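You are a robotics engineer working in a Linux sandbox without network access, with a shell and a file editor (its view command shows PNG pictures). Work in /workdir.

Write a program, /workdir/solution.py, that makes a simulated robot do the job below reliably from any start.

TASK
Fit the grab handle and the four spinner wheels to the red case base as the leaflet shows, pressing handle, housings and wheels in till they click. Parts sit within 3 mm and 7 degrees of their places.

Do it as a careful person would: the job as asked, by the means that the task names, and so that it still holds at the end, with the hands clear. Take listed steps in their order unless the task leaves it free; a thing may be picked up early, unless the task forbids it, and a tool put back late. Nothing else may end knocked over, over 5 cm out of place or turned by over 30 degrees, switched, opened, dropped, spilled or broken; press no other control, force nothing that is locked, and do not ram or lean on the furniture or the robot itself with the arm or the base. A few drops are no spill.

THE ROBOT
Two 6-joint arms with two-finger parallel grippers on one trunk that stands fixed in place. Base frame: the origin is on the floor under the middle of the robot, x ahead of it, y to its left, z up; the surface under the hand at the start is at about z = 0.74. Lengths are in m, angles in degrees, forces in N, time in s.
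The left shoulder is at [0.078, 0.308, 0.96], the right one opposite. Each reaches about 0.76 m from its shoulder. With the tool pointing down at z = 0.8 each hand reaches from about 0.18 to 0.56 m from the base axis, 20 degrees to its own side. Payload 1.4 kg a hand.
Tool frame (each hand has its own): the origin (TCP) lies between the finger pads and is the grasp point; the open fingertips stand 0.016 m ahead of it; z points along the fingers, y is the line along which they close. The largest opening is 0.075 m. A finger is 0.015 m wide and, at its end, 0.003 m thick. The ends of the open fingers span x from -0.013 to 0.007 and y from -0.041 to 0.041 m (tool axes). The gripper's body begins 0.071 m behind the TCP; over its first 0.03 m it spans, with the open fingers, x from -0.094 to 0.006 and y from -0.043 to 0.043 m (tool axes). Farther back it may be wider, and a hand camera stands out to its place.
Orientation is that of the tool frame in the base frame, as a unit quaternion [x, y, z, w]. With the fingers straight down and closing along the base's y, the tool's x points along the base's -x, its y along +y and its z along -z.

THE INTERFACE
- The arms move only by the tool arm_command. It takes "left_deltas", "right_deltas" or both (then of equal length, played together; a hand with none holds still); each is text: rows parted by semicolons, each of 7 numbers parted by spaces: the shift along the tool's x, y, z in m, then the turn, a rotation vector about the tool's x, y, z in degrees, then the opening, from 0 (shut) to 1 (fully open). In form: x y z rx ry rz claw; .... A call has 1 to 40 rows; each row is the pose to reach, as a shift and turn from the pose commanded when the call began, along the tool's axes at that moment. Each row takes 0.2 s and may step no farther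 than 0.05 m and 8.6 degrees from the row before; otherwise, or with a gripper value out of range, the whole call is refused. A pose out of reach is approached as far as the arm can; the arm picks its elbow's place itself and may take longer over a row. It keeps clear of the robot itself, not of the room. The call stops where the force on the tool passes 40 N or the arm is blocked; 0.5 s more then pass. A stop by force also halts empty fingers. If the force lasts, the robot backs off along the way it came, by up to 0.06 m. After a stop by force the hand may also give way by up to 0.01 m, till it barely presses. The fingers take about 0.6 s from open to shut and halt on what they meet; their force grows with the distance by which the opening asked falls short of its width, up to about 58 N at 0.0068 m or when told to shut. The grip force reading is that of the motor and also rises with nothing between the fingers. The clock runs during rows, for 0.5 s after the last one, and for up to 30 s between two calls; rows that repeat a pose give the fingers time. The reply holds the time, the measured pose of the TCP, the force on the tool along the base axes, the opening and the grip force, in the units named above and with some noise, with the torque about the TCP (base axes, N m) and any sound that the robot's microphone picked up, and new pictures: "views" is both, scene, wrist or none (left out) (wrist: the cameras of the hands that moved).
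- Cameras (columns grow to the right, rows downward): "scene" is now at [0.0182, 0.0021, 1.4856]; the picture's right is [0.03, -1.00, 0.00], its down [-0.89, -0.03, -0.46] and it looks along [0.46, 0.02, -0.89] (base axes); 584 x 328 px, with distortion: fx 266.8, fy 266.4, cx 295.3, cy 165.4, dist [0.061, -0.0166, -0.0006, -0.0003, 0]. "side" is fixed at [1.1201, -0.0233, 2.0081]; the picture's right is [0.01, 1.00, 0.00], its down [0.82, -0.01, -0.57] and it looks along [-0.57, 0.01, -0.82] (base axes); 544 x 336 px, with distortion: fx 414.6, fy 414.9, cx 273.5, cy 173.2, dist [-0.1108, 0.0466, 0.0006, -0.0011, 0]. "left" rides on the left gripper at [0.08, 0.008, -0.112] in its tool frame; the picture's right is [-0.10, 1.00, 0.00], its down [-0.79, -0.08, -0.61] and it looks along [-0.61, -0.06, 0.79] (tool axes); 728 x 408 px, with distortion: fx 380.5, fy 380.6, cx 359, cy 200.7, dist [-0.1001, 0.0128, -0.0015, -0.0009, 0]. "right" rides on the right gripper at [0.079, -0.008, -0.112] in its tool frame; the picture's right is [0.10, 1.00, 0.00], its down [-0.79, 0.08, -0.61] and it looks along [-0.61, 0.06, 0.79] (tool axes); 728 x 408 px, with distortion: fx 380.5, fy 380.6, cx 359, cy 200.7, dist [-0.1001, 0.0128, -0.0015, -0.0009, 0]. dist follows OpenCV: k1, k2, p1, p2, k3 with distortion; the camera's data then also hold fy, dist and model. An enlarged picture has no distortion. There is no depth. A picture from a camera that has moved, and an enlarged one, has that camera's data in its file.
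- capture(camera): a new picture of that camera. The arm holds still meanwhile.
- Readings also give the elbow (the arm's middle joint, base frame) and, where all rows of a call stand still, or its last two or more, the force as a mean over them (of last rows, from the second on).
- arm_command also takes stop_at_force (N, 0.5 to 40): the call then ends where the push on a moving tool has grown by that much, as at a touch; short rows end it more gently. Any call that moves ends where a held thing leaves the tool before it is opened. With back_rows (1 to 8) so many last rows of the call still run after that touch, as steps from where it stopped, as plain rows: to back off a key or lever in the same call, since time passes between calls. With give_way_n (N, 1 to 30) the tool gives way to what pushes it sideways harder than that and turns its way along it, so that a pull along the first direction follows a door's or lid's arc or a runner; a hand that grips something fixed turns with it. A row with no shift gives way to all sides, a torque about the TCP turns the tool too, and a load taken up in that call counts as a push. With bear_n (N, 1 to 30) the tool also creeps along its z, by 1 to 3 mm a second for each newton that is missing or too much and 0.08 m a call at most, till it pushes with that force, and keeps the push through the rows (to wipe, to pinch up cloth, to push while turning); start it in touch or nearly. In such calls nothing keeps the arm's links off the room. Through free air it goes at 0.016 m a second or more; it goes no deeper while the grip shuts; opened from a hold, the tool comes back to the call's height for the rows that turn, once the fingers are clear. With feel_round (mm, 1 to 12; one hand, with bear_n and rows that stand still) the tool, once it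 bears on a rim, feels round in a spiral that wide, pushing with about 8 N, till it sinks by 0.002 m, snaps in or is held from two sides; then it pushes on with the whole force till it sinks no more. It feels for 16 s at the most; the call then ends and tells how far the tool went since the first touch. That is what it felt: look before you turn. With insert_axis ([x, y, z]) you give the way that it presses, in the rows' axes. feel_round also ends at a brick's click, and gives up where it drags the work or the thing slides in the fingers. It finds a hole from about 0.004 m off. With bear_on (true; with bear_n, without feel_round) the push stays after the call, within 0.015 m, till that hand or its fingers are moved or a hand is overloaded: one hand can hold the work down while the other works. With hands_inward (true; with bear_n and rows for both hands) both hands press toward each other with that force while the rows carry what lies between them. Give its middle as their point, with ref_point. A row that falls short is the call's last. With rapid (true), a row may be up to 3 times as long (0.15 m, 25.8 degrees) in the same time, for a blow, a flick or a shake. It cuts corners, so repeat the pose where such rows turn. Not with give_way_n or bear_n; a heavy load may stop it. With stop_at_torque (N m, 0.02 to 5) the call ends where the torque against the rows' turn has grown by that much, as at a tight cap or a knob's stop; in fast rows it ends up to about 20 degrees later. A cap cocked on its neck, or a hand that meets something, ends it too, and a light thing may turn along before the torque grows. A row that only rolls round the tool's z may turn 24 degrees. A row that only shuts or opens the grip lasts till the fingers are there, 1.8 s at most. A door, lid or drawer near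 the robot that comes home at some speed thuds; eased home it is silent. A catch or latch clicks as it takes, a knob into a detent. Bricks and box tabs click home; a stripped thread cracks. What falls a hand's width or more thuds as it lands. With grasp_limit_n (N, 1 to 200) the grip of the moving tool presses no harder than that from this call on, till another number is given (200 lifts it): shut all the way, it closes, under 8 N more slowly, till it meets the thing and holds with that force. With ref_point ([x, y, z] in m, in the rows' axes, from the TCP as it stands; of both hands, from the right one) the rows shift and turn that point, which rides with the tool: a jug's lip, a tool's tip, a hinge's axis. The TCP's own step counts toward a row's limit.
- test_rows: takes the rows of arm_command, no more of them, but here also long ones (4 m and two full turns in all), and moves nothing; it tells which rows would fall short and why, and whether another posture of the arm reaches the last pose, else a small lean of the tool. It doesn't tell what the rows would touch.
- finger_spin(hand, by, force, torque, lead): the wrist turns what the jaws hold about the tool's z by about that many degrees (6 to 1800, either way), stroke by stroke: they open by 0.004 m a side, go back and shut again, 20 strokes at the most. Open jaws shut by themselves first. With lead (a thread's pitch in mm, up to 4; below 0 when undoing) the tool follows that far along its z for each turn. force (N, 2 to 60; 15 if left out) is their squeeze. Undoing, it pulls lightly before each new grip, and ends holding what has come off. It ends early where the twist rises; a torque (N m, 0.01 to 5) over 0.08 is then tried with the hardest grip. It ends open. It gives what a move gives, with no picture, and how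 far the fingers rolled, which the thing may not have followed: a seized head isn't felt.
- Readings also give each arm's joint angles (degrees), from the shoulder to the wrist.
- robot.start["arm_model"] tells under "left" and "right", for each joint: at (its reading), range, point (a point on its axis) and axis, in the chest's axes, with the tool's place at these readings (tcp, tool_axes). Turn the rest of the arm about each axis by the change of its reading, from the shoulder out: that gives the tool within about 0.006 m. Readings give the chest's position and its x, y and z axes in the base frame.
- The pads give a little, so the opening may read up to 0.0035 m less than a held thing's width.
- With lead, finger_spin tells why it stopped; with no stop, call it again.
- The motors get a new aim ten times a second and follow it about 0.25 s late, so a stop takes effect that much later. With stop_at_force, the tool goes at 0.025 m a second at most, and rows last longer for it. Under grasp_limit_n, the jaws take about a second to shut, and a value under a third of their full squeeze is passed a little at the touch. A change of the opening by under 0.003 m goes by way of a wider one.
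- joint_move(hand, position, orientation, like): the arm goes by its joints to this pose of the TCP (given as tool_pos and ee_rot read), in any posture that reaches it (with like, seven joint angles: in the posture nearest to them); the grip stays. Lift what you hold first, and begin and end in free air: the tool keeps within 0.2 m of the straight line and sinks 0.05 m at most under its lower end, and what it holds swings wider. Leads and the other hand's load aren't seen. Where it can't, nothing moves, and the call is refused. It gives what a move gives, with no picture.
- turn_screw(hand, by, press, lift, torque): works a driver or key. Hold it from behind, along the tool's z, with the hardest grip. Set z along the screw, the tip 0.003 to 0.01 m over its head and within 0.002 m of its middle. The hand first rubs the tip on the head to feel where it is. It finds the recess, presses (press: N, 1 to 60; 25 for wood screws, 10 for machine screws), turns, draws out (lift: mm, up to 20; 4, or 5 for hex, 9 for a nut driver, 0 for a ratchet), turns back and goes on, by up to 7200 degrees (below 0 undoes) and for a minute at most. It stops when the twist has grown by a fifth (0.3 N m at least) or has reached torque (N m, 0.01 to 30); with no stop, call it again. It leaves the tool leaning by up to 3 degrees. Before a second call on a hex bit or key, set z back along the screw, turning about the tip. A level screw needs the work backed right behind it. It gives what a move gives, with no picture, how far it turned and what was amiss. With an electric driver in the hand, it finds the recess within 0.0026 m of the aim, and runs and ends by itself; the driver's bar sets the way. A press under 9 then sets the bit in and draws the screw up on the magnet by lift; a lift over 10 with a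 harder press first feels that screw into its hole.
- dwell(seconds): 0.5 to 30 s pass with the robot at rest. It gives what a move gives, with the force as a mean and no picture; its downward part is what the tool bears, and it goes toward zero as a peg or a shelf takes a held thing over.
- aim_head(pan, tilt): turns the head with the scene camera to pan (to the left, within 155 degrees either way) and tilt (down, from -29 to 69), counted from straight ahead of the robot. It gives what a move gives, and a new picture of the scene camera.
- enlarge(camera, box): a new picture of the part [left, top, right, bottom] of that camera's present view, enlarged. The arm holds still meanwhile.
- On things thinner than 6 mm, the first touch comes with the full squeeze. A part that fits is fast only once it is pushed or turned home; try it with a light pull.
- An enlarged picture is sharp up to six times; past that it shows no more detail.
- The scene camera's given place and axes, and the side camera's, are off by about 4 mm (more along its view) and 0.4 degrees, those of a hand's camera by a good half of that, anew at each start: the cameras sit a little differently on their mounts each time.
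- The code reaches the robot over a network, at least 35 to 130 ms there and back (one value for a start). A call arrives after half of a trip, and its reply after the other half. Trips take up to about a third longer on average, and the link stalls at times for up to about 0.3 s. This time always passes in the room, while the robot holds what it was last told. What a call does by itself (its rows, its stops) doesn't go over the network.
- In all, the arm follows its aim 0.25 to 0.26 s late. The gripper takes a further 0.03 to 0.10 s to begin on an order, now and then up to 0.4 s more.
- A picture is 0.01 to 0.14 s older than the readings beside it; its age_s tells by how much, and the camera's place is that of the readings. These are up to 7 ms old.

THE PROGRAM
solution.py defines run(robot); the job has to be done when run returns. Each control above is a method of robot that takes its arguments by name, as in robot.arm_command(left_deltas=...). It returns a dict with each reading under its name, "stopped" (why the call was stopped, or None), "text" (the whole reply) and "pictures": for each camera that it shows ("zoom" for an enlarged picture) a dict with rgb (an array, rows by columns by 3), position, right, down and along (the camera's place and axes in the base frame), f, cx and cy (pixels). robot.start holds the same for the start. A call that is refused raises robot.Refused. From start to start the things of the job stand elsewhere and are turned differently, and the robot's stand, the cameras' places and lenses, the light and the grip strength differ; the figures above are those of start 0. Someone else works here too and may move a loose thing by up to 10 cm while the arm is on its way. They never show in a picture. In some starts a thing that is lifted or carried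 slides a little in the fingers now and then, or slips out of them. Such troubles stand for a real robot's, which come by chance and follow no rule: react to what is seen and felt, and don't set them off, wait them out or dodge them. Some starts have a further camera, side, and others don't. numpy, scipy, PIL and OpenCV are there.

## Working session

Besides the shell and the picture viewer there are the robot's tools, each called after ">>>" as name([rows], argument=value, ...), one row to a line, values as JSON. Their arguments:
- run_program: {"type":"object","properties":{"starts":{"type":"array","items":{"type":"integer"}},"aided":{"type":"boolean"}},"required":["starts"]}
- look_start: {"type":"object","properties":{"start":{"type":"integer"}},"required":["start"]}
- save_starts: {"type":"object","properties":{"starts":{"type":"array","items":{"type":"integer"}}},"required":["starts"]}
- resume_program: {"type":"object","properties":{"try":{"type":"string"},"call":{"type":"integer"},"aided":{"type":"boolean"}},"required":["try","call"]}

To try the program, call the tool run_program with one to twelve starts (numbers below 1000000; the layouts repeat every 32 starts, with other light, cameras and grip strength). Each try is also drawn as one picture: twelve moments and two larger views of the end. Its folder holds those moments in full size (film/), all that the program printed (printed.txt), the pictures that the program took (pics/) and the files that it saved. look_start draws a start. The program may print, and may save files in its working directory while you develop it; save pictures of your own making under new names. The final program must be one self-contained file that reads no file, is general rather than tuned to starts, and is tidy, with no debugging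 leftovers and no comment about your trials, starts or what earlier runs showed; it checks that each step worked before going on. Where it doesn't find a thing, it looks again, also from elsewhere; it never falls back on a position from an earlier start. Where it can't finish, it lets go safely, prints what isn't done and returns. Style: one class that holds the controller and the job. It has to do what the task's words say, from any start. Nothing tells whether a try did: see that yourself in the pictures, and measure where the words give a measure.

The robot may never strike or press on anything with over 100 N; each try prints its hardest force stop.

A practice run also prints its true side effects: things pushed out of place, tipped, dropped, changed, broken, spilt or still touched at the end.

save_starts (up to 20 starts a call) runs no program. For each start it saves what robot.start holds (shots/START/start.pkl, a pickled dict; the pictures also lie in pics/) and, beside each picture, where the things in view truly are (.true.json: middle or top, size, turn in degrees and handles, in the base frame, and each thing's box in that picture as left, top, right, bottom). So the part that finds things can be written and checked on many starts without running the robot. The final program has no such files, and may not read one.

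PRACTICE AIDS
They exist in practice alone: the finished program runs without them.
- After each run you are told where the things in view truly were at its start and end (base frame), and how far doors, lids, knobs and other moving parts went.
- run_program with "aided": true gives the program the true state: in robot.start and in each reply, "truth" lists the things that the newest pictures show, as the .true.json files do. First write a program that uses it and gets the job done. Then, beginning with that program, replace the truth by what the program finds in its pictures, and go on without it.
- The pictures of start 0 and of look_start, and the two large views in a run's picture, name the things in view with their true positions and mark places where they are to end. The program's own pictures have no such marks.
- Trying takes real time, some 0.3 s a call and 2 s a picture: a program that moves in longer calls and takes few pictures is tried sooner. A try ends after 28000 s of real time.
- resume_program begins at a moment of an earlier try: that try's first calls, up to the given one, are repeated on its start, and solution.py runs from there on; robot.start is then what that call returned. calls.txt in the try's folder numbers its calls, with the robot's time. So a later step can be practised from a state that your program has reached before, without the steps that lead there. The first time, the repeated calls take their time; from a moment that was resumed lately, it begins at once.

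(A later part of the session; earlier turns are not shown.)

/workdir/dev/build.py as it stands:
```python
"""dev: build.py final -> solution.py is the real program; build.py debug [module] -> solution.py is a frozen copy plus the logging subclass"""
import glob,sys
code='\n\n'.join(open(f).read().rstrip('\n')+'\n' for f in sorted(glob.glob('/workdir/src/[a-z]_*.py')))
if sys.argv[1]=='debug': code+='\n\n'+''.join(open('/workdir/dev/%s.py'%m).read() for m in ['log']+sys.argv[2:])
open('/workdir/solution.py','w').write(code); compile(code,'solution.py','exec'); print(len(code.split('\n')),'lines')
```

```bash
cd /workdir; python3 dev/brief.py 041
```

```text
041_start1 | har r2 w22 >45 !!46 test drop | har (0.28,-0.19) r24 w12 >tab76 !!95 test drop {HEARD thud call 106} | har (0.49,-0.48) r31 w12 >tab77 | har r4 w22 >31 ok | hol r1 w54 >15 !!192 test drop {HEARD thud, thud call 193} | hol r1 w54 >15 ok | hor r4 w54 >30 !!254 test drop | hol r5 w54 >1 ok !!349 no swivel housing is in sight and within reach !!372 the right arm stopped: out of reach !!410 no swivel housing is in sight and within reach | hol sk-8,9,-20 (0.55,0.13) r26 !!454 no room to grip the swivel housing | hol sk-9,3,-8 (0.55,0.13) r33 w54 !!470 the swivel housing isn't where it was | hol sk-11,-8,-11 (0.55,0.14) r36 !!484 no room to grip the swivel housing | hol (0.55,0.13) r32 !!498 no room to grip the swivel housing | hol sk-8,-4,-8 (0.55,0.13) r43 !!514 the swivel housing isn't where it was | hor r6 w54 >30 ok !!665 no swivel housing is in sight and within reach !!719 no swivel housing is in sight and within reach !!770 the right arm stopped: out of reach !!837 no swivel housing is in sight and within reach !!904 no swivel housing is in sight and within reach | hor (0.38,-0.08) r16 w54 !!939 can't get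 at the swivel housing !!972 no swivel housing is in sight and within reach | hol (0.35,0.22) r15 !!1030 the swivel housing isn't where it was !!1093 no swivel housing is in sight and within reach !!1150 no swivel housing is in sight and within reach !!1198 no swivel housing is in sight and within reach !!1220 no swivel housing is in sight and within reach !!1242 no swivel housing is in sight and within reach !!1264 no swivel housing is in sight and within reach END clock 2229 real 2775 cpu 697 

041_start2 | har r0 w22 >15 !!45 test drop | whr (0.58,-0.42) r25 w50 >tab30 | har sk77 (0.57,-0.42) r22 | har (0.47,-0.58) r23 w12 >tab78 !!109 test drop {HEARD thud, thud, thud call 114} !!130 the right arm stopped: out of reach !!172 no grab handle is in sight and within reach | har r6 !!211 the grab handle isn't where it was | har r2 !!271 the grab handle isn't where it was !!321 no grab handle is in sight and within reach !!353 no grab handle is in sight and within reach !!405 no grab handle is in sight and within reach !!453 no grab handle is in sight and within reach !!489 no grab handle is in sight and within reach | har r2 !!527 the grab handle isn't where it was !!579 no grab handle is in sight and within reach !!627 no grab handle is in sight and within reach !!671 no grab handle is in sight and within reach END clock 1204 real 1370 cpu 239 

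041_start3 | Rwhr r7 w38 !!39 the twin wheel isn't where it was | har (0.24,-0.33) r9 w22 >1 !!70 test drop | har (0.40,-0.11) r21 w22 !!96 missed the grab handle | hal r2 w22 !!123 missed the grab handle | hal r3 w22 !!141 can't get at the grab handle | hal r3 w22 !!158 the grab handle isn't where it was | har r5 w22 !!179 missed the grab handle | hal r4 w22 !!202 the grab handle isn't where it was | har r3 !!219 the grab handle isn't where it was | har (0.42,-0.12) r28 w12 >tab77 {HEARD thud call 248} !!248 test drop | har sk-10,-4,4 (0.49,-0.19) r53 w17 >tab35 | har (0.24,-0.30) r42 !!296 no room to grip the grab handle | har (0.24,-0.30) r46 !!316 no room to grip the grab handle | har (0.24,-0.30) r50 w17 >tab45 | har (0.33,-0.47) r24 w12 >tab77 | har r2 w22 >30 ok | hol r3 w54 >30 ok | hol r4 w54 >30 !!480 test drop | hol r5 w54 >45 !!504 the base isn't where it was >46 ok | hol r1 w54 >15 !!552 test drop | hol r2 w54 >0 ok | hor (0.22,0.09) r8 w54 >3 ok | fol r6 w13 >hou46 | fol r2 w24 !!685 the left arm stopped: stopped in row 4 (left hand): the held thing lef {AUDIT lost [] gained ['wheel fork'] [0. 0. 0. 0. 0.]} | for r2 w13 >47 ok | fol r7 w13 >hou60 !!744 test drop | fol (0.55,0.29) r12 w29 >tab16 | for r6 w13 >hou33 !!797 test drop | fol (0.46,0.37) r16 w10 >tab15 | for (0.23,0.01) r9 w24 >62 ok | fol (0.45,0.17) r18 w10 !!882 can't get at the wheel fork | fol (0.21,0.17) r19 w24 >tab15 | fol r8 w24 >56 !!934 the wheel fork slid in the fingers >60 ok | fol (0.45,0.17) r26 w10 >tab48 | for (0.25,0.17) r12 w24 >hou61 | for r3 w13 >hou1 | for r0 w13 >0 ok | whr r1 w38 >13 ok | whr r2 w38 >42 ok | whr r1 w38 >1 ok | whr r7 w50 >tab15 | whl r0 w38 >12 ok END clock 1769 real 2169 cpu 321 

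041_start4 | Rfol r5 w29 >tab39 !!44 test drop | Rwhr r7 w50 >tab44 !!69 test drop | hal r0 w22 >15 !!93 test drop | har r1 w22 >29 ok | hol r3 w54 >15 !!160 test drop | hol r3 w54 >15 ok | hol r3 w54 >15 !!218 test drop | hol r3 w54 >15 ok | hol r6 w54 >30 ok | fol (0.51,0.20) r24 !!301 the wheel fork isn't where it was | hol (0.54,0.19) r9 w54 >44 ok | fol r6 w13 >30 !!371 test drop | fol r7 w13 >hou31 | for r2 w13 >44 ok | fol (0.60,0.37) r8 w24 >hou14 | fol r2 w24 >16 ok | fol (0.51,0.21) r12 !!524 the wheel fork isn't where it was | fol (0.51,0.21) r15 w24 >57 ok | fol sk77 (0.55,0.19) r10 | fol (0.44,0.22) r12 w24 >hou61 | for r1 w13 >2 ok | whr r0 !!659 the twin wheel isn't where it was | whr r0 w38 >27 ok | whr r3 w38 >13 ok | whr r4 w38 >45 ok | whr r8 w50 >51 ok END clock 1130 real 1649 cpu 278 

041_start8 | har r0 w22 >15 !!44 test drop | har (0.44,-0.31) r25 w12 >tab76 !!69 test drop | har (0.47,-0.36) r24 w12 >tab76 !!98 no free way for the right arm | har r3 w22 >45 ok | hol r2 w54 >0 !!160 test drop | hol r3 w54 >15 ok | hol r3 w54 >14 !!222 test drop | hol r4 w54 >30 ok | hol r5 w54 >0 ok | hol r4 w54 >30 ok | fol r6 w13 >hou32 !!348 test drop | fol r6 w13 >60 ok | fol r6 w24 >60 ok | fol (0.34,0.22) r15 w10 >tab15 !!458 test drop | fol (0.36,0.25) r14 w10 >tab2 | fol r7 w24 !!505 missed the wheel fork | fol (0.48,0.41) r14 w24 !!522 can't get at the wheel fork | fol (0.48,0.41) r14 w10 >tab1 | fol r7 w24 >60 ok | fol (0.56,0.11) r22 w10 >tab21 | for (0.28,0.25) r15 w24 >61 ok | whr r2 w38 >16 ok | whr r2 w38 >1 !!720 test drop | whr r4 w38 >29 ok | whr r5 w38 >43 ok | whr r6 w50 >46 {HEARD pop call 862} | whl sk99 r1 w38 ok END clock 1146 real 1571 cpu 230 

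041_start10 | har r7 w22 >45 !!46 test drop | har (0.41,-0.30) r24 w12 >tab76 !!71 test drop {HEARD thud call 76} | har sk-8,-1,44 (0.45,-0.32) r61 w17 >tab42 | har sk50 (0.40,-0.24) r56 w17 >tab45 | har sk50 (0.40,-0.23) r56 w17 >tab45 | har (0.36,-0.44) r41 !!160 no room to grip the grab handle | har (0.36,-0.44) r46 !!174 no room to grip the grab handle | har (0.36,-0.44) r50 !!188 no room to grip the grab handle | har (0.36,-0.44) r54 !!202 no room to grip the grab handle | har sk8,-2,16 (0.36,-0.44) r54 w17 >tab32 | har (0.37,-0.27) r43 w17 >tab45 | hal (0.36,0.00) r25 w12 >tab75 | har r4 w22 >tab1 | hal r1 w22 >31 ok | hol r4 w54 >30 ok | hol r5 w54 >0 !!418 test drop | hol r6 w54 >45 ok | hol r5 w54 >45 !!477 test drop | hol r3 w54 >tab1 | hol r3 w54 >1 ok | hol r4 w54 >30 ok | fol r3 w13 >46 !!595 test drop | fol (0.40,0.34) r9 w13 >hou45 {HEARD thud call 620} !!620 test drop | fol (0.38,0.26) r9 w13 >hou31 | fol r3 w13 >15 ok | fol (0.45,0.33) r16 w24 >hou61 | fol r3 w13 >30 ok | fol (0.62,0.27) r24 w10 >tab33 | for (0.38,0.11) r15 w10 >tab37 | for r3 w13 >44 !!854 the wheel fork didn't go in >49 ok | for (0.60,-0.12) r32 w10 >tab20 | fol (0.36,-0.15) r18 w24 >tab45 | fol (0.38,0.45) r17 w24 >tab44 | fol (0.37,0.45) r17 w10 >tab37 | fol r5 w13 >29 ok | whl r2 w38 >16 ok | whr r3 w38 >31 !!1102 test drop {AUDIT lost [] gained ['twin wheel'] [0. 0. 0. 0. 0.]} | whr sk99 r4 w50 ok | whr r7 w50 >47 {HEARD pop call 1182} | whr sk99 r7 w50 ok | whr (0.62,-0.30) r10 w50 >tab31 | whl r3 w38 >29 ok END clock 1741 real 2295 cpu 307 

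041_start13 | har r0 w22 !!37 the grab handle isn't where it was | har r0 w22 >15 !!62 test drop | har (0.43,-0.10) r27 w12 >tab76 !!85 test drop {HEARD thud call 90} | har (0.32,-0.54) r30 w12 >tab76 | har r4 w22 >29 ok | hol r3 w54 >15 ok | hol r5 w54 >46 !!204 test drop | hol r5 w54 >0 !!227 test drop | hol r5 w54 >1 ok | hol r6 w54 >30 ok | hol (0.45,0.22) r14 w54 >tab46 | hor r4 w54 >44 ok | fol (0.53,0.35) r9 w24 >60 ok | fol (0.56,0.08) r13 w29 >tab27 {HEARD thud call 409} !!409 test drop | fol (0.53,0.34) r13 w24 >61 {HEARD thud call 434} !!434 test drop | fol (0.64,0.22) r18 w10 >tab31 | for r8 w24 >59 ok | fol (0.44,0.21) r22 w10 >tab44 | for r8 w24 >hou61 | for sk99 r0 w13 ok | fol (0.76,0.24) r28 w29 >tab46 | fol r2 w13 >29 ok | whr r0 w38 >17 !!669 test drop | whr r2 w38 >44 ok | whr r3 w38 >44 ok | whr r4 w50 >30 ok | whr r1 w38 >28 ok END clock 1176 real 1745 cpu 309 

041_start22 | hal r0 w22 >14 !!45 test drop | hal (0.38,0.15) r25 w22 >23 !!69 test drop | hal (0.31,0.06) r11 !!99 the grab handle isn't where it was | hal (0.30,0.06) r11 w22 !!116 can't get at the grab handle | hal (0.30,0.06) r14 w22 >tab45 | hal r4 w22 >29 !!177 the grab handle didn't click >29 ok | hol r1 w54 >0 ok | hol r5 w54 >32 {HEARD thud call 266} !!266 test drop | hol r4 w54 >0 !!289 test drop | hol r3 w54 >14 ok | hol r3 w54 >15 !!351 the swivel housing is held up on its way in >15 !!367 the swivel housing is held up on its way in >15 !!383 the swivel housing is held up on its way in >15 ok | hol sk-20 (0.51,0.10) r41 !!420 the swivel housing isn't where it was | hol sk-20 (0.52,0.10) r41 w54 !!436 the swivel housing isn't where it was | hol sk-2,-5,-20 (0.52,0.10) r44 w54 !!452 the swivel housing isn't where it was | hol sk-5,-1,-13 (0.52,0.10) r46 !!466 the swivel housing isn't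 where it was | hol sk-2,-9,-11 (0.52,0.10) r51 !!480 the swivel housing isn't where it was | hol (0.52,0.10) r46 w54 !!496 the swivel housing isn't where it was | hol sk-1,-9,-17 (0.52,0.10) r51 w54 !!512 the swivel housing isn't where it was | hol sk-20 (0.52,0.10) r53 w54 !!528 the swivel housing isn't where it was | hor r6 w54 >45 ok | fol r1 w13 >1 !!592 test drop | fol (0.47,0.47) r10 w24 >hou61 | fol r2 w13 >29 ok | fol r4 w13 >tab7 | for r1 w13 >45 !!714 test drop | for r6 w13 >45 ok | fol (0.65,0.36) r13 w29 >tab26 | for r1 w13 >45 ok | fol (0.44,0.39) r22 w10 !!825 can't get at the wheel fork | fol (0.44,0.39) r24 w10 !!842 can't get at the wheel fork | fol (0.44,0.39) r26 w10 !!859 can't get at the wheel fork | fol (0.46,0.40) r28 w10 >tab32 | for (0.39,-0.02) r13 w24 >hou59 | for r0 w13 >14 ok | whl r0 w38 >1 ok | whl r4 w50 >34 !!1019 test drop | whr r5 w38 >14 ok | whl r1 w38 >28 ok | whr r2 w38 >29 !!1152 the twin wheel didn't click >tab1 | whl r0 w38 >3 ok END clock 1804 real 2574 cpu 588 
```

```bash
cd /workdir; ls; ls runs | tail -20; wc -l src/*.py; awk 'length>120' src/*.py; python3 dev/unused.py; python3 dev/gripstats.py 41
```

```text
dev
pics
runs
shots
solution.py
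src
start0
039_start2
039_start20
039_start27
039_start4
039_start5
039_start6
039_start7
039_start9
040_start0
040_start17
040_start27
040_start7
041_start1
041_start10
041_start13
041_start2
041_start22
041_start3
041_start4
041_start8
   177 src/a_geometry.py
   133 src/b_shapes.py
   121 src/c_things.py
   135 src/d_edges.py
   251 src/e_finding.py
   290 src/f_planning.py
  1012 src/g_control.py
  2119 total
unused def __init__
('fork', 10.0, False) 13 {'ok': 13} ok widths (8.6, 8.7, 8.8, 9.5)
('fork', 13.0, False) 28 {'ok': 27, "the wheel fork didn't go in ": 1} ok widths (12.3, 12.4, 12.7, 13.0)
('fork', 24.6, False) 22 {'ok': 19, 'left': 1, 'slid': 1, 'missed': 1} ok widths (19.6, 20.1, 21.6, 22.0)
('fork', 29.2, False) 5 {'ok': 5} ok widths (28.5, 28.5, 28.8, 29.0)
('handle', 12.0, False) 11 {'ok': 10, 'no free way for the right arm ': 1} ok widths (10.8, 10.9, 11.2, 11.3)
('handle', 17.8, False) 2 {'ok': 2} ok widths (16.9, 16.9, 17.2, 17.2)
('handle', 17.8, True) 5 {'ok': 5} ok widths (17.0, 17.0, 26.9, 27.3)
('handle', 22.0, False) 21 {'ok': 17, "the grab handle didn't click ": 1, 'missed': 3} ok widths (20.6, 20.7, 21.1, 21.4)
('housing', 54.0, False) 43 {'ok': 41, 'the swivel housing is held up ': 1, "the base isn't where it was ": 1} ok widths (52.7, 52.8, 53.0, 53.6)
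('wheel', 38.6, False) 24 {'ok': 23, "the twin wheel didn't click ": 1} ok widths (37.3, 37.4, 37.6, 37.9)
('wheel', 50.0, False) 11 {'ok': 11} ok widths (48.7, 48.8, 48.9, 49.1)
('fork', 24.6, False, 'left', 26.3, '/041_start3', '684', 0, 16, ' 3.1 11.6 44.1', False)
('fork', 24.6, False, 'slid', 21.8, '/041_start3', '928', 104, 45, '12.1 11.6 40.1', False)
('fork', 24.6, False, 'missed', 0.4, '/041_start8', '505', 103, 45, '-12.2  11.5  40. ', False)
29.2 11.5/u67/t27/29.0 11.5/u67/t39/28.8 11.5/u68/t17/28.7 11.5/u68/t26/28.8 16.3/u69/t43/28.5
24.6 11.0/u0/t16/20.1 11.0/u0/t16/26.3LEFT 12.1/u104/t14/21.4 13.1/u51/t58/20.3 13.6/u103/t46/21.3 13.7/u103/t44/22.0 13.8/u102/t45/21.8 13.8/u103/t45/21.2 13.8/u103/t45/21.6 13.8/u103/t45/21.7 13.8/u104/t44/21.6 13.8/u104/t45/21.7 13.8/u104/t45/21.8SLID 13.8/u104/t46/21.9 13.9/u100/t45/21.8 13.9/u100/t46/19.6 13.9/u103/t45/0.4MISSED 13.9/u106/t45/20.1 13.9/u106/t45/20.7 13.9/u106/t45/21.2 13.9/u107/t45/21.7 13.9/u109/t45/21.9
10.0 10.0/u100/t23/8.7 10.0/u102/t32/8.9 10.0/u103/t2/8.8 10.0/u103/t31/9.5 10.0/u103/t35/9.0 10.0/u104/t13/8.8 10.0/u104/t15/8.7 10.0/u105/t0/8.8 11.9/u120/t37/8.6 12.0/u103/t22/8.8 12.0/u103/t60/8.9 12.0/u106/t48/8.9 12.0/u107/t61/9.0
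[]
```

```bash
cd /workdir; python3 dev/build.py final; wc solution.py; cp solution.py dev/final_042.py; grep -n "open(\|pickle\|imwrite\|truth\|debug" solution.py | head; python3 -c "import solution; print('ok')"
```

```text
2132 lines
  2131  13634 110192 solution.py
ok
```

>>> run_program(starts=[97,102,107,110,114,119,121,124])

```text
start 97: the program ran to its end; ended at 950 s after 763 calls; force stops 0; side effects: none; picture: runs/042_start97/film.png
truly, at the start (base frame, m): red case base middle [0.455, 0.08, 0.767], turned -90.0 degrees; wheel fork middle [0.394, 0.429, 0.754], turned 84.0 degrees; wheel fork middle [0.537, 0.423, 0.756], turned -174.0 degrees; wheel fork middle [0.663, 0.348, 0.754], turned -3.0 degrees; wheel fork middle [0.387, 0.4, 0.754], turned -115.0 degrees; swivel housing middle [0.306, 0.197, 0.754], turned 78.0 degrees; twin wheel middle [0.498, -0.098, 0.765], turned -64.0 degrees; swivel housing middle [0.309, 0.298, 0.754], turned -86.0 degrees; twin wheel middle [0.353, -0.3, 0.765], turned -107.0 degrees; swivel housing middle [0.304, 0.11, 0.754], turned 156.0 degrees; twin wheel middle [0.364, -0.211, 0.765], turned 53.0 degrees; swivel housing middle [0.429, 0.312, 0.754], turned -29.0 degrees; twin wheel middle [0.646, -0.297, 0.765], turned -64.0 degrees; grab handle middle [0.284, -0.264, 0.758], turned -100.0 degrees; wheel stand middle [0.506, -0.195, 0.745], turned -87.0 degrees; fork stand middle [0.55, 0.355, 0.752], turned -90.0 degrees
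truly, at the end (base frame, m): red case base middle [0.454, 0.08, 0.766], turned -90.0 degrees; wheel fork middle [0.402, -0.032, 0.823], turned -90.0 degrees; wheel fork middle [0.401, 0.192, 0.823], turned -90.0 degrees; wheel fork middle [0.516, -0.032, 0.823], turned -90.0 degrees; wheel fork middle [0.516, 0.192, 0.823], turned -90.0 degrees; swivel housing middle [0.512, -0.032, 0.798], turned 0.0 degrees; twin wheel middle [0.41, 0.192, 0.844], turned -90.0 degrees; swivel housing middle [0.397, 0.192, 0.798], turned -90.0 degrees; twin wheel middle [0.411, -0.033, 0.844], turned -90.0 degrees; swivel housing middle [0.511, 0.192, 0.798], turned 0.0 degrees; twin wheel middle [0.524, 0.192, 0.844], turned 90.0 degrees; swivel housing middle [0.398, -0.032, 0.798], turned -90.0 degrees; twin wheel middle [0.524, -0.032, 0.844], turned -90.0 degrees; grab handle middle [0.454, 0.08, 0.803], turned -90.0 degrees
Setback: can't get at the wheel fork
Setback: the left arm stopped: stopped in row 2 (left hand): the held thing left the tool; the commanded pose is now the measured one
Setback: the wheel fork isn't where it was
Setback: can't get at the wheel fork
All parts are fitted.

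start 102: the program ran to its end; ended at 1043 s after 799 calls; force stops 0; side effects: none; picture: runs/042_start102/film.png
truly, at the start (base frame, m): red case base middle [0.521, 0.054, 0.767], turned -91.0 degrees; wheel fork middle [0.544, 0.421, 0.753], turned 136.0 degrees; wheel fork middle [0.665, 0.137, 0.754], turned -14.0 degrees; wheel fork middle [0.394, 0.225, 0.754], turned 173.0 degrees; wheel fork middle [0.614, 0.433, 0.754], turned 77.0 degrees; swivel housing middle [0.363, 0.081, 0.754], turned -121.0 degrees; twin wheel middle [0.644, -0.159, 0.771], turned 0.0 degrees; swivel housing middle [0.369, 0.339, 0.754], turned -98.0 degrees; twin wheel middle [0.593, -0.403, 0.765], turned -9.0 degrees; swivel housing middle [0.454, 0.338, 0.754], turned -59.0 degrees; twin wheel middle [0.659, -0.26, 0.771], turned 13.0 degrees; swivel housing middle [0.407, 0.451, 0.754], turned -172.0 degrees; twin wheel middle [0.38, -0.369, 0.765], turned 14.0 degrees; grab handle middle [0.371, -0.038, 0.758], turned -73.0 degrees; wheel stand middle [0.59, -0.208, 0.745], turned -79.0 degrees; fork stand middle [0.6, 0.305, 0.752], turned -90.0 degrees
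truly, at the end (base frame, m): red case base middle [0.521, 0.052, 0.766], turned -91.0 degrees; wheel fork middle [0.58, -0.061, 0.823], turned -92.0 degrees; wheel fork middle [0.466, -0.059, 0.823], turned -93.0 degrees; wheel fork middle [0.585, 0.163, 0.823], turned -91.0 degrees; wheel fork middle [0.471, 0.165, 0.823], turned -94.0 degrees; swivel housing middle [0.575, -0.061, 0.798], turned -92.0 degrees; twin wheel middle [0.594, 0.163, 0.844], turned 89.0 degrees; swivel housing middle [0.58, 0.163, 0.798], turned -91.0 degrees; twin wheel middle [0.474, -0.059, 0.844], turned 87.0 degrees; swivel housing middle [0.461, -0.058, 0.798], turned 179.0 degrees; twin wheel middle [0.479, 0.165, 0.844], turned 89.0 degrees; swivel housing middle [0.466, 0.166, 0.798], turned 89.0 degrees; twin wheel middle [0.588, -0.061, 0.844], turned 88.0 degrees; grab handle middle [0.521, 0.052, 0.803], turned -91.0 degrees
Setback: can't get at the wheel fork
All parts are fitted.

start 107: the program ran to its end; ended at 1540 s after 1025 calls; force stops 0; side effects: none; picture: runs/042_start107/film.png
truly, at the start (base frame, m): red case base middle [0.355, 0.13, 0.767], turned -90.0 degrees; wheel fork middle [0.53, 0.283, 0.754], turned -68.0 degrees; wheel fork middle [0.518, 0.164, 0.754], turned -160.0 degrees; wheel fork middle [0.344, 0.533, 0.753], turned 113.0 degrees; wheel fork middle [0.22, 0.232, 0.754], turned -146.0 degrees; swivel housing middle [0.206, 0.082, 0.754], turned 137.0 degrees; twin wheel middle [0.22, -0.107, 0.765], turned 161.0 degrees; swivel housing middle [0.231, 0.463, 0.754], turned 12.0 degrees; twin wheel middle [0.638, -0.077, 0.765], turned -163.0 degrees; swivel housing middle [0.326, 0.394, 0.754], turned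 -90.0 degrees; twin wheel middle [0.381, -0.154, 0.771], turned -90.0 degrees; swivel housing middle [0.208, 0.347, 0.754], turned -167.0 degrees; twin wheel middle [0.496, -0.039, 0.765], turned -44.0 degrees; grab handle middle [0.289, -0.105, 0.758], turned -92.0 degrees; wheel stand middle [0.425, -0.15, 0.745], turned -90.0 degrees; fork stand middle [0.45, 0.405, 0.752], turned -90.0 degrees
truly, at the end (base frame, m): red case base middle [0.357, 0.133, 0.766], turned -91.0 degrees; wheel fork middle [0.42, 0.245, 0.823], turned -91.0 degrees; wheel fork middle [0.418, 0.021, 0.823], turned -91.0 degrees; wheel fork middle [0.306, 0.246, 0.823], turned -91.0 degrees; wheel fork middle [0.303, 0.022, 0.823], turned -90.0 degrees; swivel housing middle [0.299, 0.022, 0.798], turned 89.0 degrees; twin wheel middle [0.315, 0.246, 0.844], turned -91.0 degrees; swivel housing middle [0.416, 0.244, 0.798], turned 179.0 degrees; twin wheel middle [0.426, 0.02, 0.844], turned -91.0 degrees; swivel housing middle [0.413, 0.02, 0.798], turned 179.0 degrees; twin wheel middle [0.429, 0.245, 0.844], turned -91.0 degrees; swivel housing middle [0.302, 0.246, 0.798], turned -90.0 degrees; twin wheel middle [0.312, 0.022, 0.844], turned -90.0 degrees; grab handle middle [0.357, 0.133, 0.803], turned -91.0 degrees
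Setback: can't get at the twin wheel
Setback: the right arm stopped: out of reach
Setback: the right arm stopped: out of reach
Setback: the right arm stopped: out of reach
Setback: the right arm stopped: out of reach
Setback: can't get at the swivel housing
Setback: the right arm stopped: out of reach
Setback: the right arm stopped: out of reach
Setback: can't get at the wheel fork
Setback: can't get at the wheel fork
Setback: the twin wheel isn't where it was
All parts are fitted.

start 110: the program ran to its end; ended at 789 s after 665 calls; force stops 0; side effects: none; picture: runs/042_start110/film.png
truly, at the start (base frame, m): red case base middle [0.406, 0.003, 0.767], turned -179.0 degrees; wheel fork middle [0.454, 0.166, 0.754], turned 57.0 degrees; wheel fork middle [0.264, 0.12, 0.754], turned 158.0 degrees; wheel fork middle [0.497, 0.349, 0.753], turned 39.0 degrees; wheel fork middle [0.419, 0.251, 0.753], turned -166.0 degrees; swivel housing middle [0.325, 0.245, 0.754], turned -151.0 degrees; twin wheel middle [0.446, -0.21, 0.765], turned -121.0 degrees; swivel housing middle [0.352, 0.359, 0.754], turned 67.0 degrees; twin wheel middle [0.275, -0.425, 0.765], turned -86.0 degrees; swivel housing middle [0.392, 0.159, 0.754], turned 88.0 degrees; twin wheel middle [0.269, -0.313, 0.765], turned -134.0 degrees; swivel housing middle [0.651, 0.291, 0.754], turned 110.0 degrees; twin wheel middle [0.429, -0.159, 0.765], turned 74.0 degrees; grab handle middle [0.347, -0.262, 0.758], turned -88.0 degrees; fork stand middle [0.5, 0.255, 0.752], turned -90.0 degrees; wheel stand middle [0.482, -0.311, 0.745], turned -85.0 degrees
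truly, at the end (base frame, m): red case base middle [0.404, 0.006, 0.766], turned -178.0 degrees; wheel fork middle [0.514, 0.061, 0.823], turned -178.0 degrees; wheel fork middle [0.517, -0.053, 0.823], turned 179.0 degrees; wheel fork middle [0.291, 0.055, 0.823], turned -179.0 degrees; wheel fork middle [0.294, -0.059, 0.823], turned -179.0 degrees; swivel housing middle [0.294, -0.054, 0.798], turned 92.0 degrees; twin wheel middle [0.291, 0.046, 0.844], turned 1.0 degrees; swivel housing middle [0.515, 0.066, 0.798], turned 1.0 degrees; twin wheel middle [0.517, -0.062, 0.844], turned -1.0 degrees; swivel housing middle [0.291, 0.06, 0.798], turned 2.0 degrees; twin wheel middle [0.515, 0.053, 0.844], turned -179.0 degrees; swivel housing middle [0.518, -0.048, 0.798], turned 92.0 degrees; twin wheel middle [0.294, -0.067, 0.844], turned 1.0 degrees; grab handle middle [0.404, 0.006, 0.803], turned -179.0 degrees
Setback: can't get at the twin wheel
All parts are fitted.

start 114: the program ran to its end; ended at 975 s after 739 calls; force stops 0; side effects: none; picture: runs/042_start114/film.png
truly, at the start (base frame, m): red case base middle [0.497, 0.111, 0.767], turned -176.0 degrees; wheel fork middle [0.58, 0.504, 0.754], turned -162.0 degrees; wheel fork middle [0.579, 0.294, 0.754], turned -65.0 degrees; wheel fork middle [0.35, 0.324, 0.753], turned 158.0 degrees; wheel fork middle [0.329, 0.264, 0.754], turned 176.0 degrees; swivel housing middle [0.462, 0.285, 0.754], turned 89.0 degrees; twin wheel middle [0.73, -0.128, 0.765], turned -36.0 degrees; swivel housing middle [0.365, 0.374, 0.754], turned -100.0 degrees; twin wheel middle [0.641, -0.325, 0.765], turned 71.0 degrees; swivel housing middle [0.472, 0.406, 0.754], turned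 -64.0 degrees; twin wheel middle [0.454, -0.194, 0.765], turned 110.0 degrees; swivel housing middle [0.504, 0.535, 0.754], turned -180.0 degrees; twin wheel middle [0.734, -0.252, 0.765], turned -123.0 degrees; grab handle middle [0.378, -0.079, 0.758], turned 125.0 degrees; fork stand middle [0.6, 0.405, 0.752], turned -90.0 degrees
truly, at the end (base frame, m): red case base middle [0.495, 0.112, 0.766], turned -176.0 degrees; wheel fork middle [0.379, 0.156, 0.823], turned -176.0 degrees; wheel fork middle [0.388, 0.043, 0.823], turned -176.0 degrees; wheel fork middle [0.611, 0.059, 0.823], turned -175.0 degrees; wheel fork middle [0.603, 0.173, 0.823], turned -177.0 degrees; swivel housing middle [0.603, 0.178, 0.798], turned 94.0 degrees; twin wheel middle [0.38, 0.148, 0.844], turned 4.0 degrees; swivel housing middle [0.388, 0.047, 0.798], turned 94.0 degrees; twin wheel middle [0.612, 0.051, 0.844], turned 5.0 degrees; swivel housing middle [0.611, 0.064, 0.798], turned 5.0 degrees; twin wheel middle [0.388, 0.034, 0.844], turned -176.0 degrees; swivel housing middle [0.379, 0.161, 0.798], turned -176.0 degrees; twin wheel middle [0.603, 0.164, 0.844], turned -176.0 degrees; grab handle middle [0.495, 0.112, 0.803], turned -176.0 degrees
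All parts are fitted.

start 119: the program ran to its end; ended at 1098 s after 814 calls; force stops 0; side effects: none; picture: runs/042_start119/film.png
truly, at the start (base frame, m): red case base middle [0.405, -0.07, 0.767], turned -90.0 degrees; wheel fork middle [0.554, 0.035, 0.754], turned -168.0 degrees; wheel fork middle [0.528, -0.075, 0.754], turned 38.0 degrees; wheel fork middle [0.479, 0.336, 0.754], turned -42.0 degrees; wheel fork middle [0.61, 0.194, 0.754], turned 68.0 degrees; swivel housing middle [0.266, 0.233, 0.754], turned -112.0 degrees; twin wheel middle [0.356, -0.277, 0.765], turned 24.0 degrees; swivel housing middle [0.355, 0.415, 0.754], turned -75.0 degrees; twin wheel middle [0.553, -0.468, 0.765], turned 95.0 degrees; swivel housing middle [0.339, 0.137, 0.754], turned -113.0 degrees; twin wheel middle [0.512, -0.275, 0.771], turned -14.0 degrees; swivel housing middle [0.372, 0.23, 0.754], turned -110.0 degrees; twin wheel middle [0.277, -0.339, 0.765], turned -151.0 degrees; grab handle middle [0.349, -0.468, 0.758], turned 122.0 degrees; wheel stand middle [0.485, -0.324, 0.745], turned -92.0 degrees; leaflet middle [0.714, -0.106, 0.873], turned -98.0 degrees
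truly, at the end (base frame, m): red case base middle [0.401, -0.067, 0.766], turned -91.0 degrees; wheel fork middle [0.347, -0.179, 0.823], turned -91.0 degrees; wheel fork middle [0.35, 0.045, 0.823], turned -91.0 degrees; wheel fork middle [0.461, -0.18, 0.823], turned -90.0 degrees; wheel fork middle [0.465, 0.043, 0.823], turned -91.0 degrees; swivel housing middle [0.457, -0.18, 0.798], turned 179.0 degrees; twin wheel middle [0.356, -0.179, 0.844], turned 89.0 degrees; swivel housing middle [0.343, -0.179, 0.798], turned 89.0 degrees; twin wheel middle [0.47, -0.18, 0.844], turned 89.0 degrees; swivel housing middle [0.46, 0.044, 0.798], turned -91.0 degrees; twin wheel middle [0.473, 0.043, 0.844], turned 90.0 degrees; swivel housing middle [0.346, 0.045, 0.798], turned -91.0 degrees; twin wheel middle [0.359, 0.045, 0.844], turned -91.0 degrees; grab handle middle [0.401, -0.067, 0.803], turned 89.0 degrees
Setback: the grab handle slid in the fingers
Setback: the grab handle isn't where it was
Setback: the grab handle isn't where it was
Setback: the left arm stopped: stopped in row 8 (left hand): the held thing left the tool; the commanded pose is now the measured one
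Setback: the left arm stopped: stopped in row 22 (left hand): the held thing left the tool; the commanded pose is now the measured one
All parts are fitted.

start 121: the program ran to its end; ended at 920 s after 743 calls; force stops 0; side effects: none; picture: runs/042_start121/film.png
truly, at the start (base frame, m): red case base middle [0.469, -0.028, 0.767], turned -88.0 degrees; wheel fork middle [0.611, 0.353, 0.754], turned 89.0 degrees; wheel fork middle [0.283, 0.277, 0.753], turned -51.0 degrees; wheel fork middle [0.467, 0.363, 0.754], turned 132.0 degrees; wheel fork middle [0.591, 0.277, 0.754], turned 89.0 degrees; swivel housing middle [0.386, 0.217, 0.754], turned -14.0 degrees; twin wheel middle [0.313, -0.139, 0.765], turned 61.0 degrees; swivel housing middle [0.254, 0.205, 0.754], turned -17.0 degrees; twin wheel middle [0.261, -0.367, 0.765], turned -8.0 degrees; swivel housing middle [0.276, 0.114, 0.754], turned 72.0 degrees; twin wheel middle [0.603, -0.425, 0.765], turned 164.0 degrees; swivel housing middle [0.396, 0.398, 0.754], turned -177.0 degrees; twin wheel middle [0.257, 0.011, 0.765], turned 93.0 degrees; grab handle middle [0.252, -0.258, 0.758], turned 87.0 degrees; fork stand middle [0.5, 0.255, 0.752], turned -90.0 degrees; wheel stand middle [0.475, -0.3, 0.745], turned -90.0 degrees
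truly, at the end (base frame, m): red case base middle [0.465, -0.027, 0.766], turned -89.0 degrees; wheel fork middle [0.529, -0.138, 0.823], turned -88.0 degrees; wheel fork middle [0.415, -0.141, 0.823], turned -89.0 degrees; wheel fork middle [0.41, 0.083, 0.823], turned -92.0 degrees; wheel fork middle [0.524, 0.086, 0.823], turned -89.0 degrees; swivel housing middle [0.405, 0.084, 0.798], turned -89.0 degrees; twin wheel middle [0.423, -0.141, 0.844], turned -89.0 degrees; swivel housing middle [0.519, 0.086, 0.798], turned 1.0 degrees; twin wheel middle [0.538, -0.137, 0.844], turned -89.0 degrees; swivel housing middle [0.524, -0.138, 0.798], turned -89.0 degrees; twin wheel middle [0.418, 0.083, 0.844], turned -91.0 degrees; swivel housing middle [0.41, -0.14, 0.798], turned 91.0 degrees; twin wheel middle [0.532, 0.086, 0.844], turned 91.0 degrees; grab handle middle [0.465, -0.027, 0.803], turned 92.0 degrees
All parts are fitted.

start 124: the program ran to its end; ended at 860 s after 699 calls; force stops 0; side effects: none; picture: runs/042_start124/film.png
truly, at the start (base frame, m): red case base middle [0.443, -0.028, 0.767], turned -90.0 degrees; wheel fork middle [0.421, 0.397, 0.754], turned 84.0 degrees; wheel fork middle [0.56, 0.357, 0.754], turned -173.0 degrees; wheel fork middle [0.577, 0.145, 0.754], turned 23.0 degrees; wheel fork middle [0.445, 0.154, 0.754], turned 127.0 degrees; swivel housing middle [0.297, 0.03, 0.754], turned -78.0 degrees; twin wheel middle [0.652, -0.209, 0.765], turned 174.0 degrees; swivel housing middle [0.421, 0.31, 0.754], turned 133.0 degrees; twin wheel middle [0.477, -0.457, 0.765], turned -111.0 degrees; swivel housing middle [0.309, 0.199, 0.754], turned 140.0 degrees; twin wheel middle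 [0.494, -0.206, 0.765], turned -10.0 degrees; swivel housing middle [0.314, 0.388, 0.754], turned -176.0 degrees; twin wheel middle [0.583, -0.069, 0.765], turned -95.0 degrees; grab handle middle [0.366, -0.409, 0.758], turned 96.0 degrees; fork stand middle [0.55, 0.255, 0.752], turned -90.0 degrees; wheel stand middle [0.525, -0.3, 0.745], turned -90.0 degrees
truly, at the end (base frame, m): red case base middle [0.438, -0.026, 0.766], turned -90.0 degrees; wheel fork middle [0.501, 0.086, 0.823], turned -90.0 degrees; wheel fork middle [0.386, 0.087, 0.823], turned -91.0 degrees; wheel fork middle [0.385, -0.137, 0.823], turned -90.0 degrees; wheel fork middle [0.499, -0.138, 0.823], turned -91.0 degrees; swivel housing middle [0.382, 0.087, 0.798], turned -1.0 degrees; twin wheel middle [0.509, 0.086, 0.844], turned -90.0 degrees; swivel housing middle [0.38, -0.137, 0.798], turned 90.0 degrees; twin wheel middle [0.507, -0.138, 0.844], turned -91.0 degrees; swivel housing middle [0.496, 0.086, 0.798], turned 179.0 degrees; twin wheel middle [0.393, -0.137, 0.844], turned 89.0 degrees; swivel housing middle [0.494, -0.138, 0.798], turned 0.0 degrees; twin wheel middle [0.395, 0.087, 0.844], turned -91.0 degrees; grab handle middle [0.438, -0.026, 0.803], turned -90.0 degrees
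Setback: the twin wheel isn't where it was
All parts are fitted.
```

```bash
cd /workdir; ls runs/042_start107 | head; ls dev | tr '\n' ' '; tail -5 runs/042_start107/calls.txt | cut -c1-200
```

```text
calls.txt
film
film.png
pics
printed.txt
solution.py
__pycache__ a1.py a2.py a3.py a4.py a5.py a6.py a7.py before.py blind.py both.sh brief.py build.py d1.py d2.py dropper.py ed.py final_034.py final_042.py forceodd.py gripstats.py lib.py lib2.py log.py lostbase.py mont.py old only_prepare.py p1.py p2.py p3.py p4.py p5.py peek.py probe1.py probe2.py q1.py q10.py q11.py q12.py q13.py q14.py q15.py q2.py q3.py q4.py q5.py q6.py q7.py q8.py q9.py r1.py resume.py resume.sh snaps.py span.sh squeeze.py src_013 src_014 src_023 src_024 src_026 src_027 src_032 src_034 src_041 stats.py t1.py t2.py unused.py 1021 1536.5 s enlarge
1022 1536.5 s enlarge
1023 1536.6 s enlarge
1024 1539.2 s arm_command
1025 1540.0 s joint_move
```

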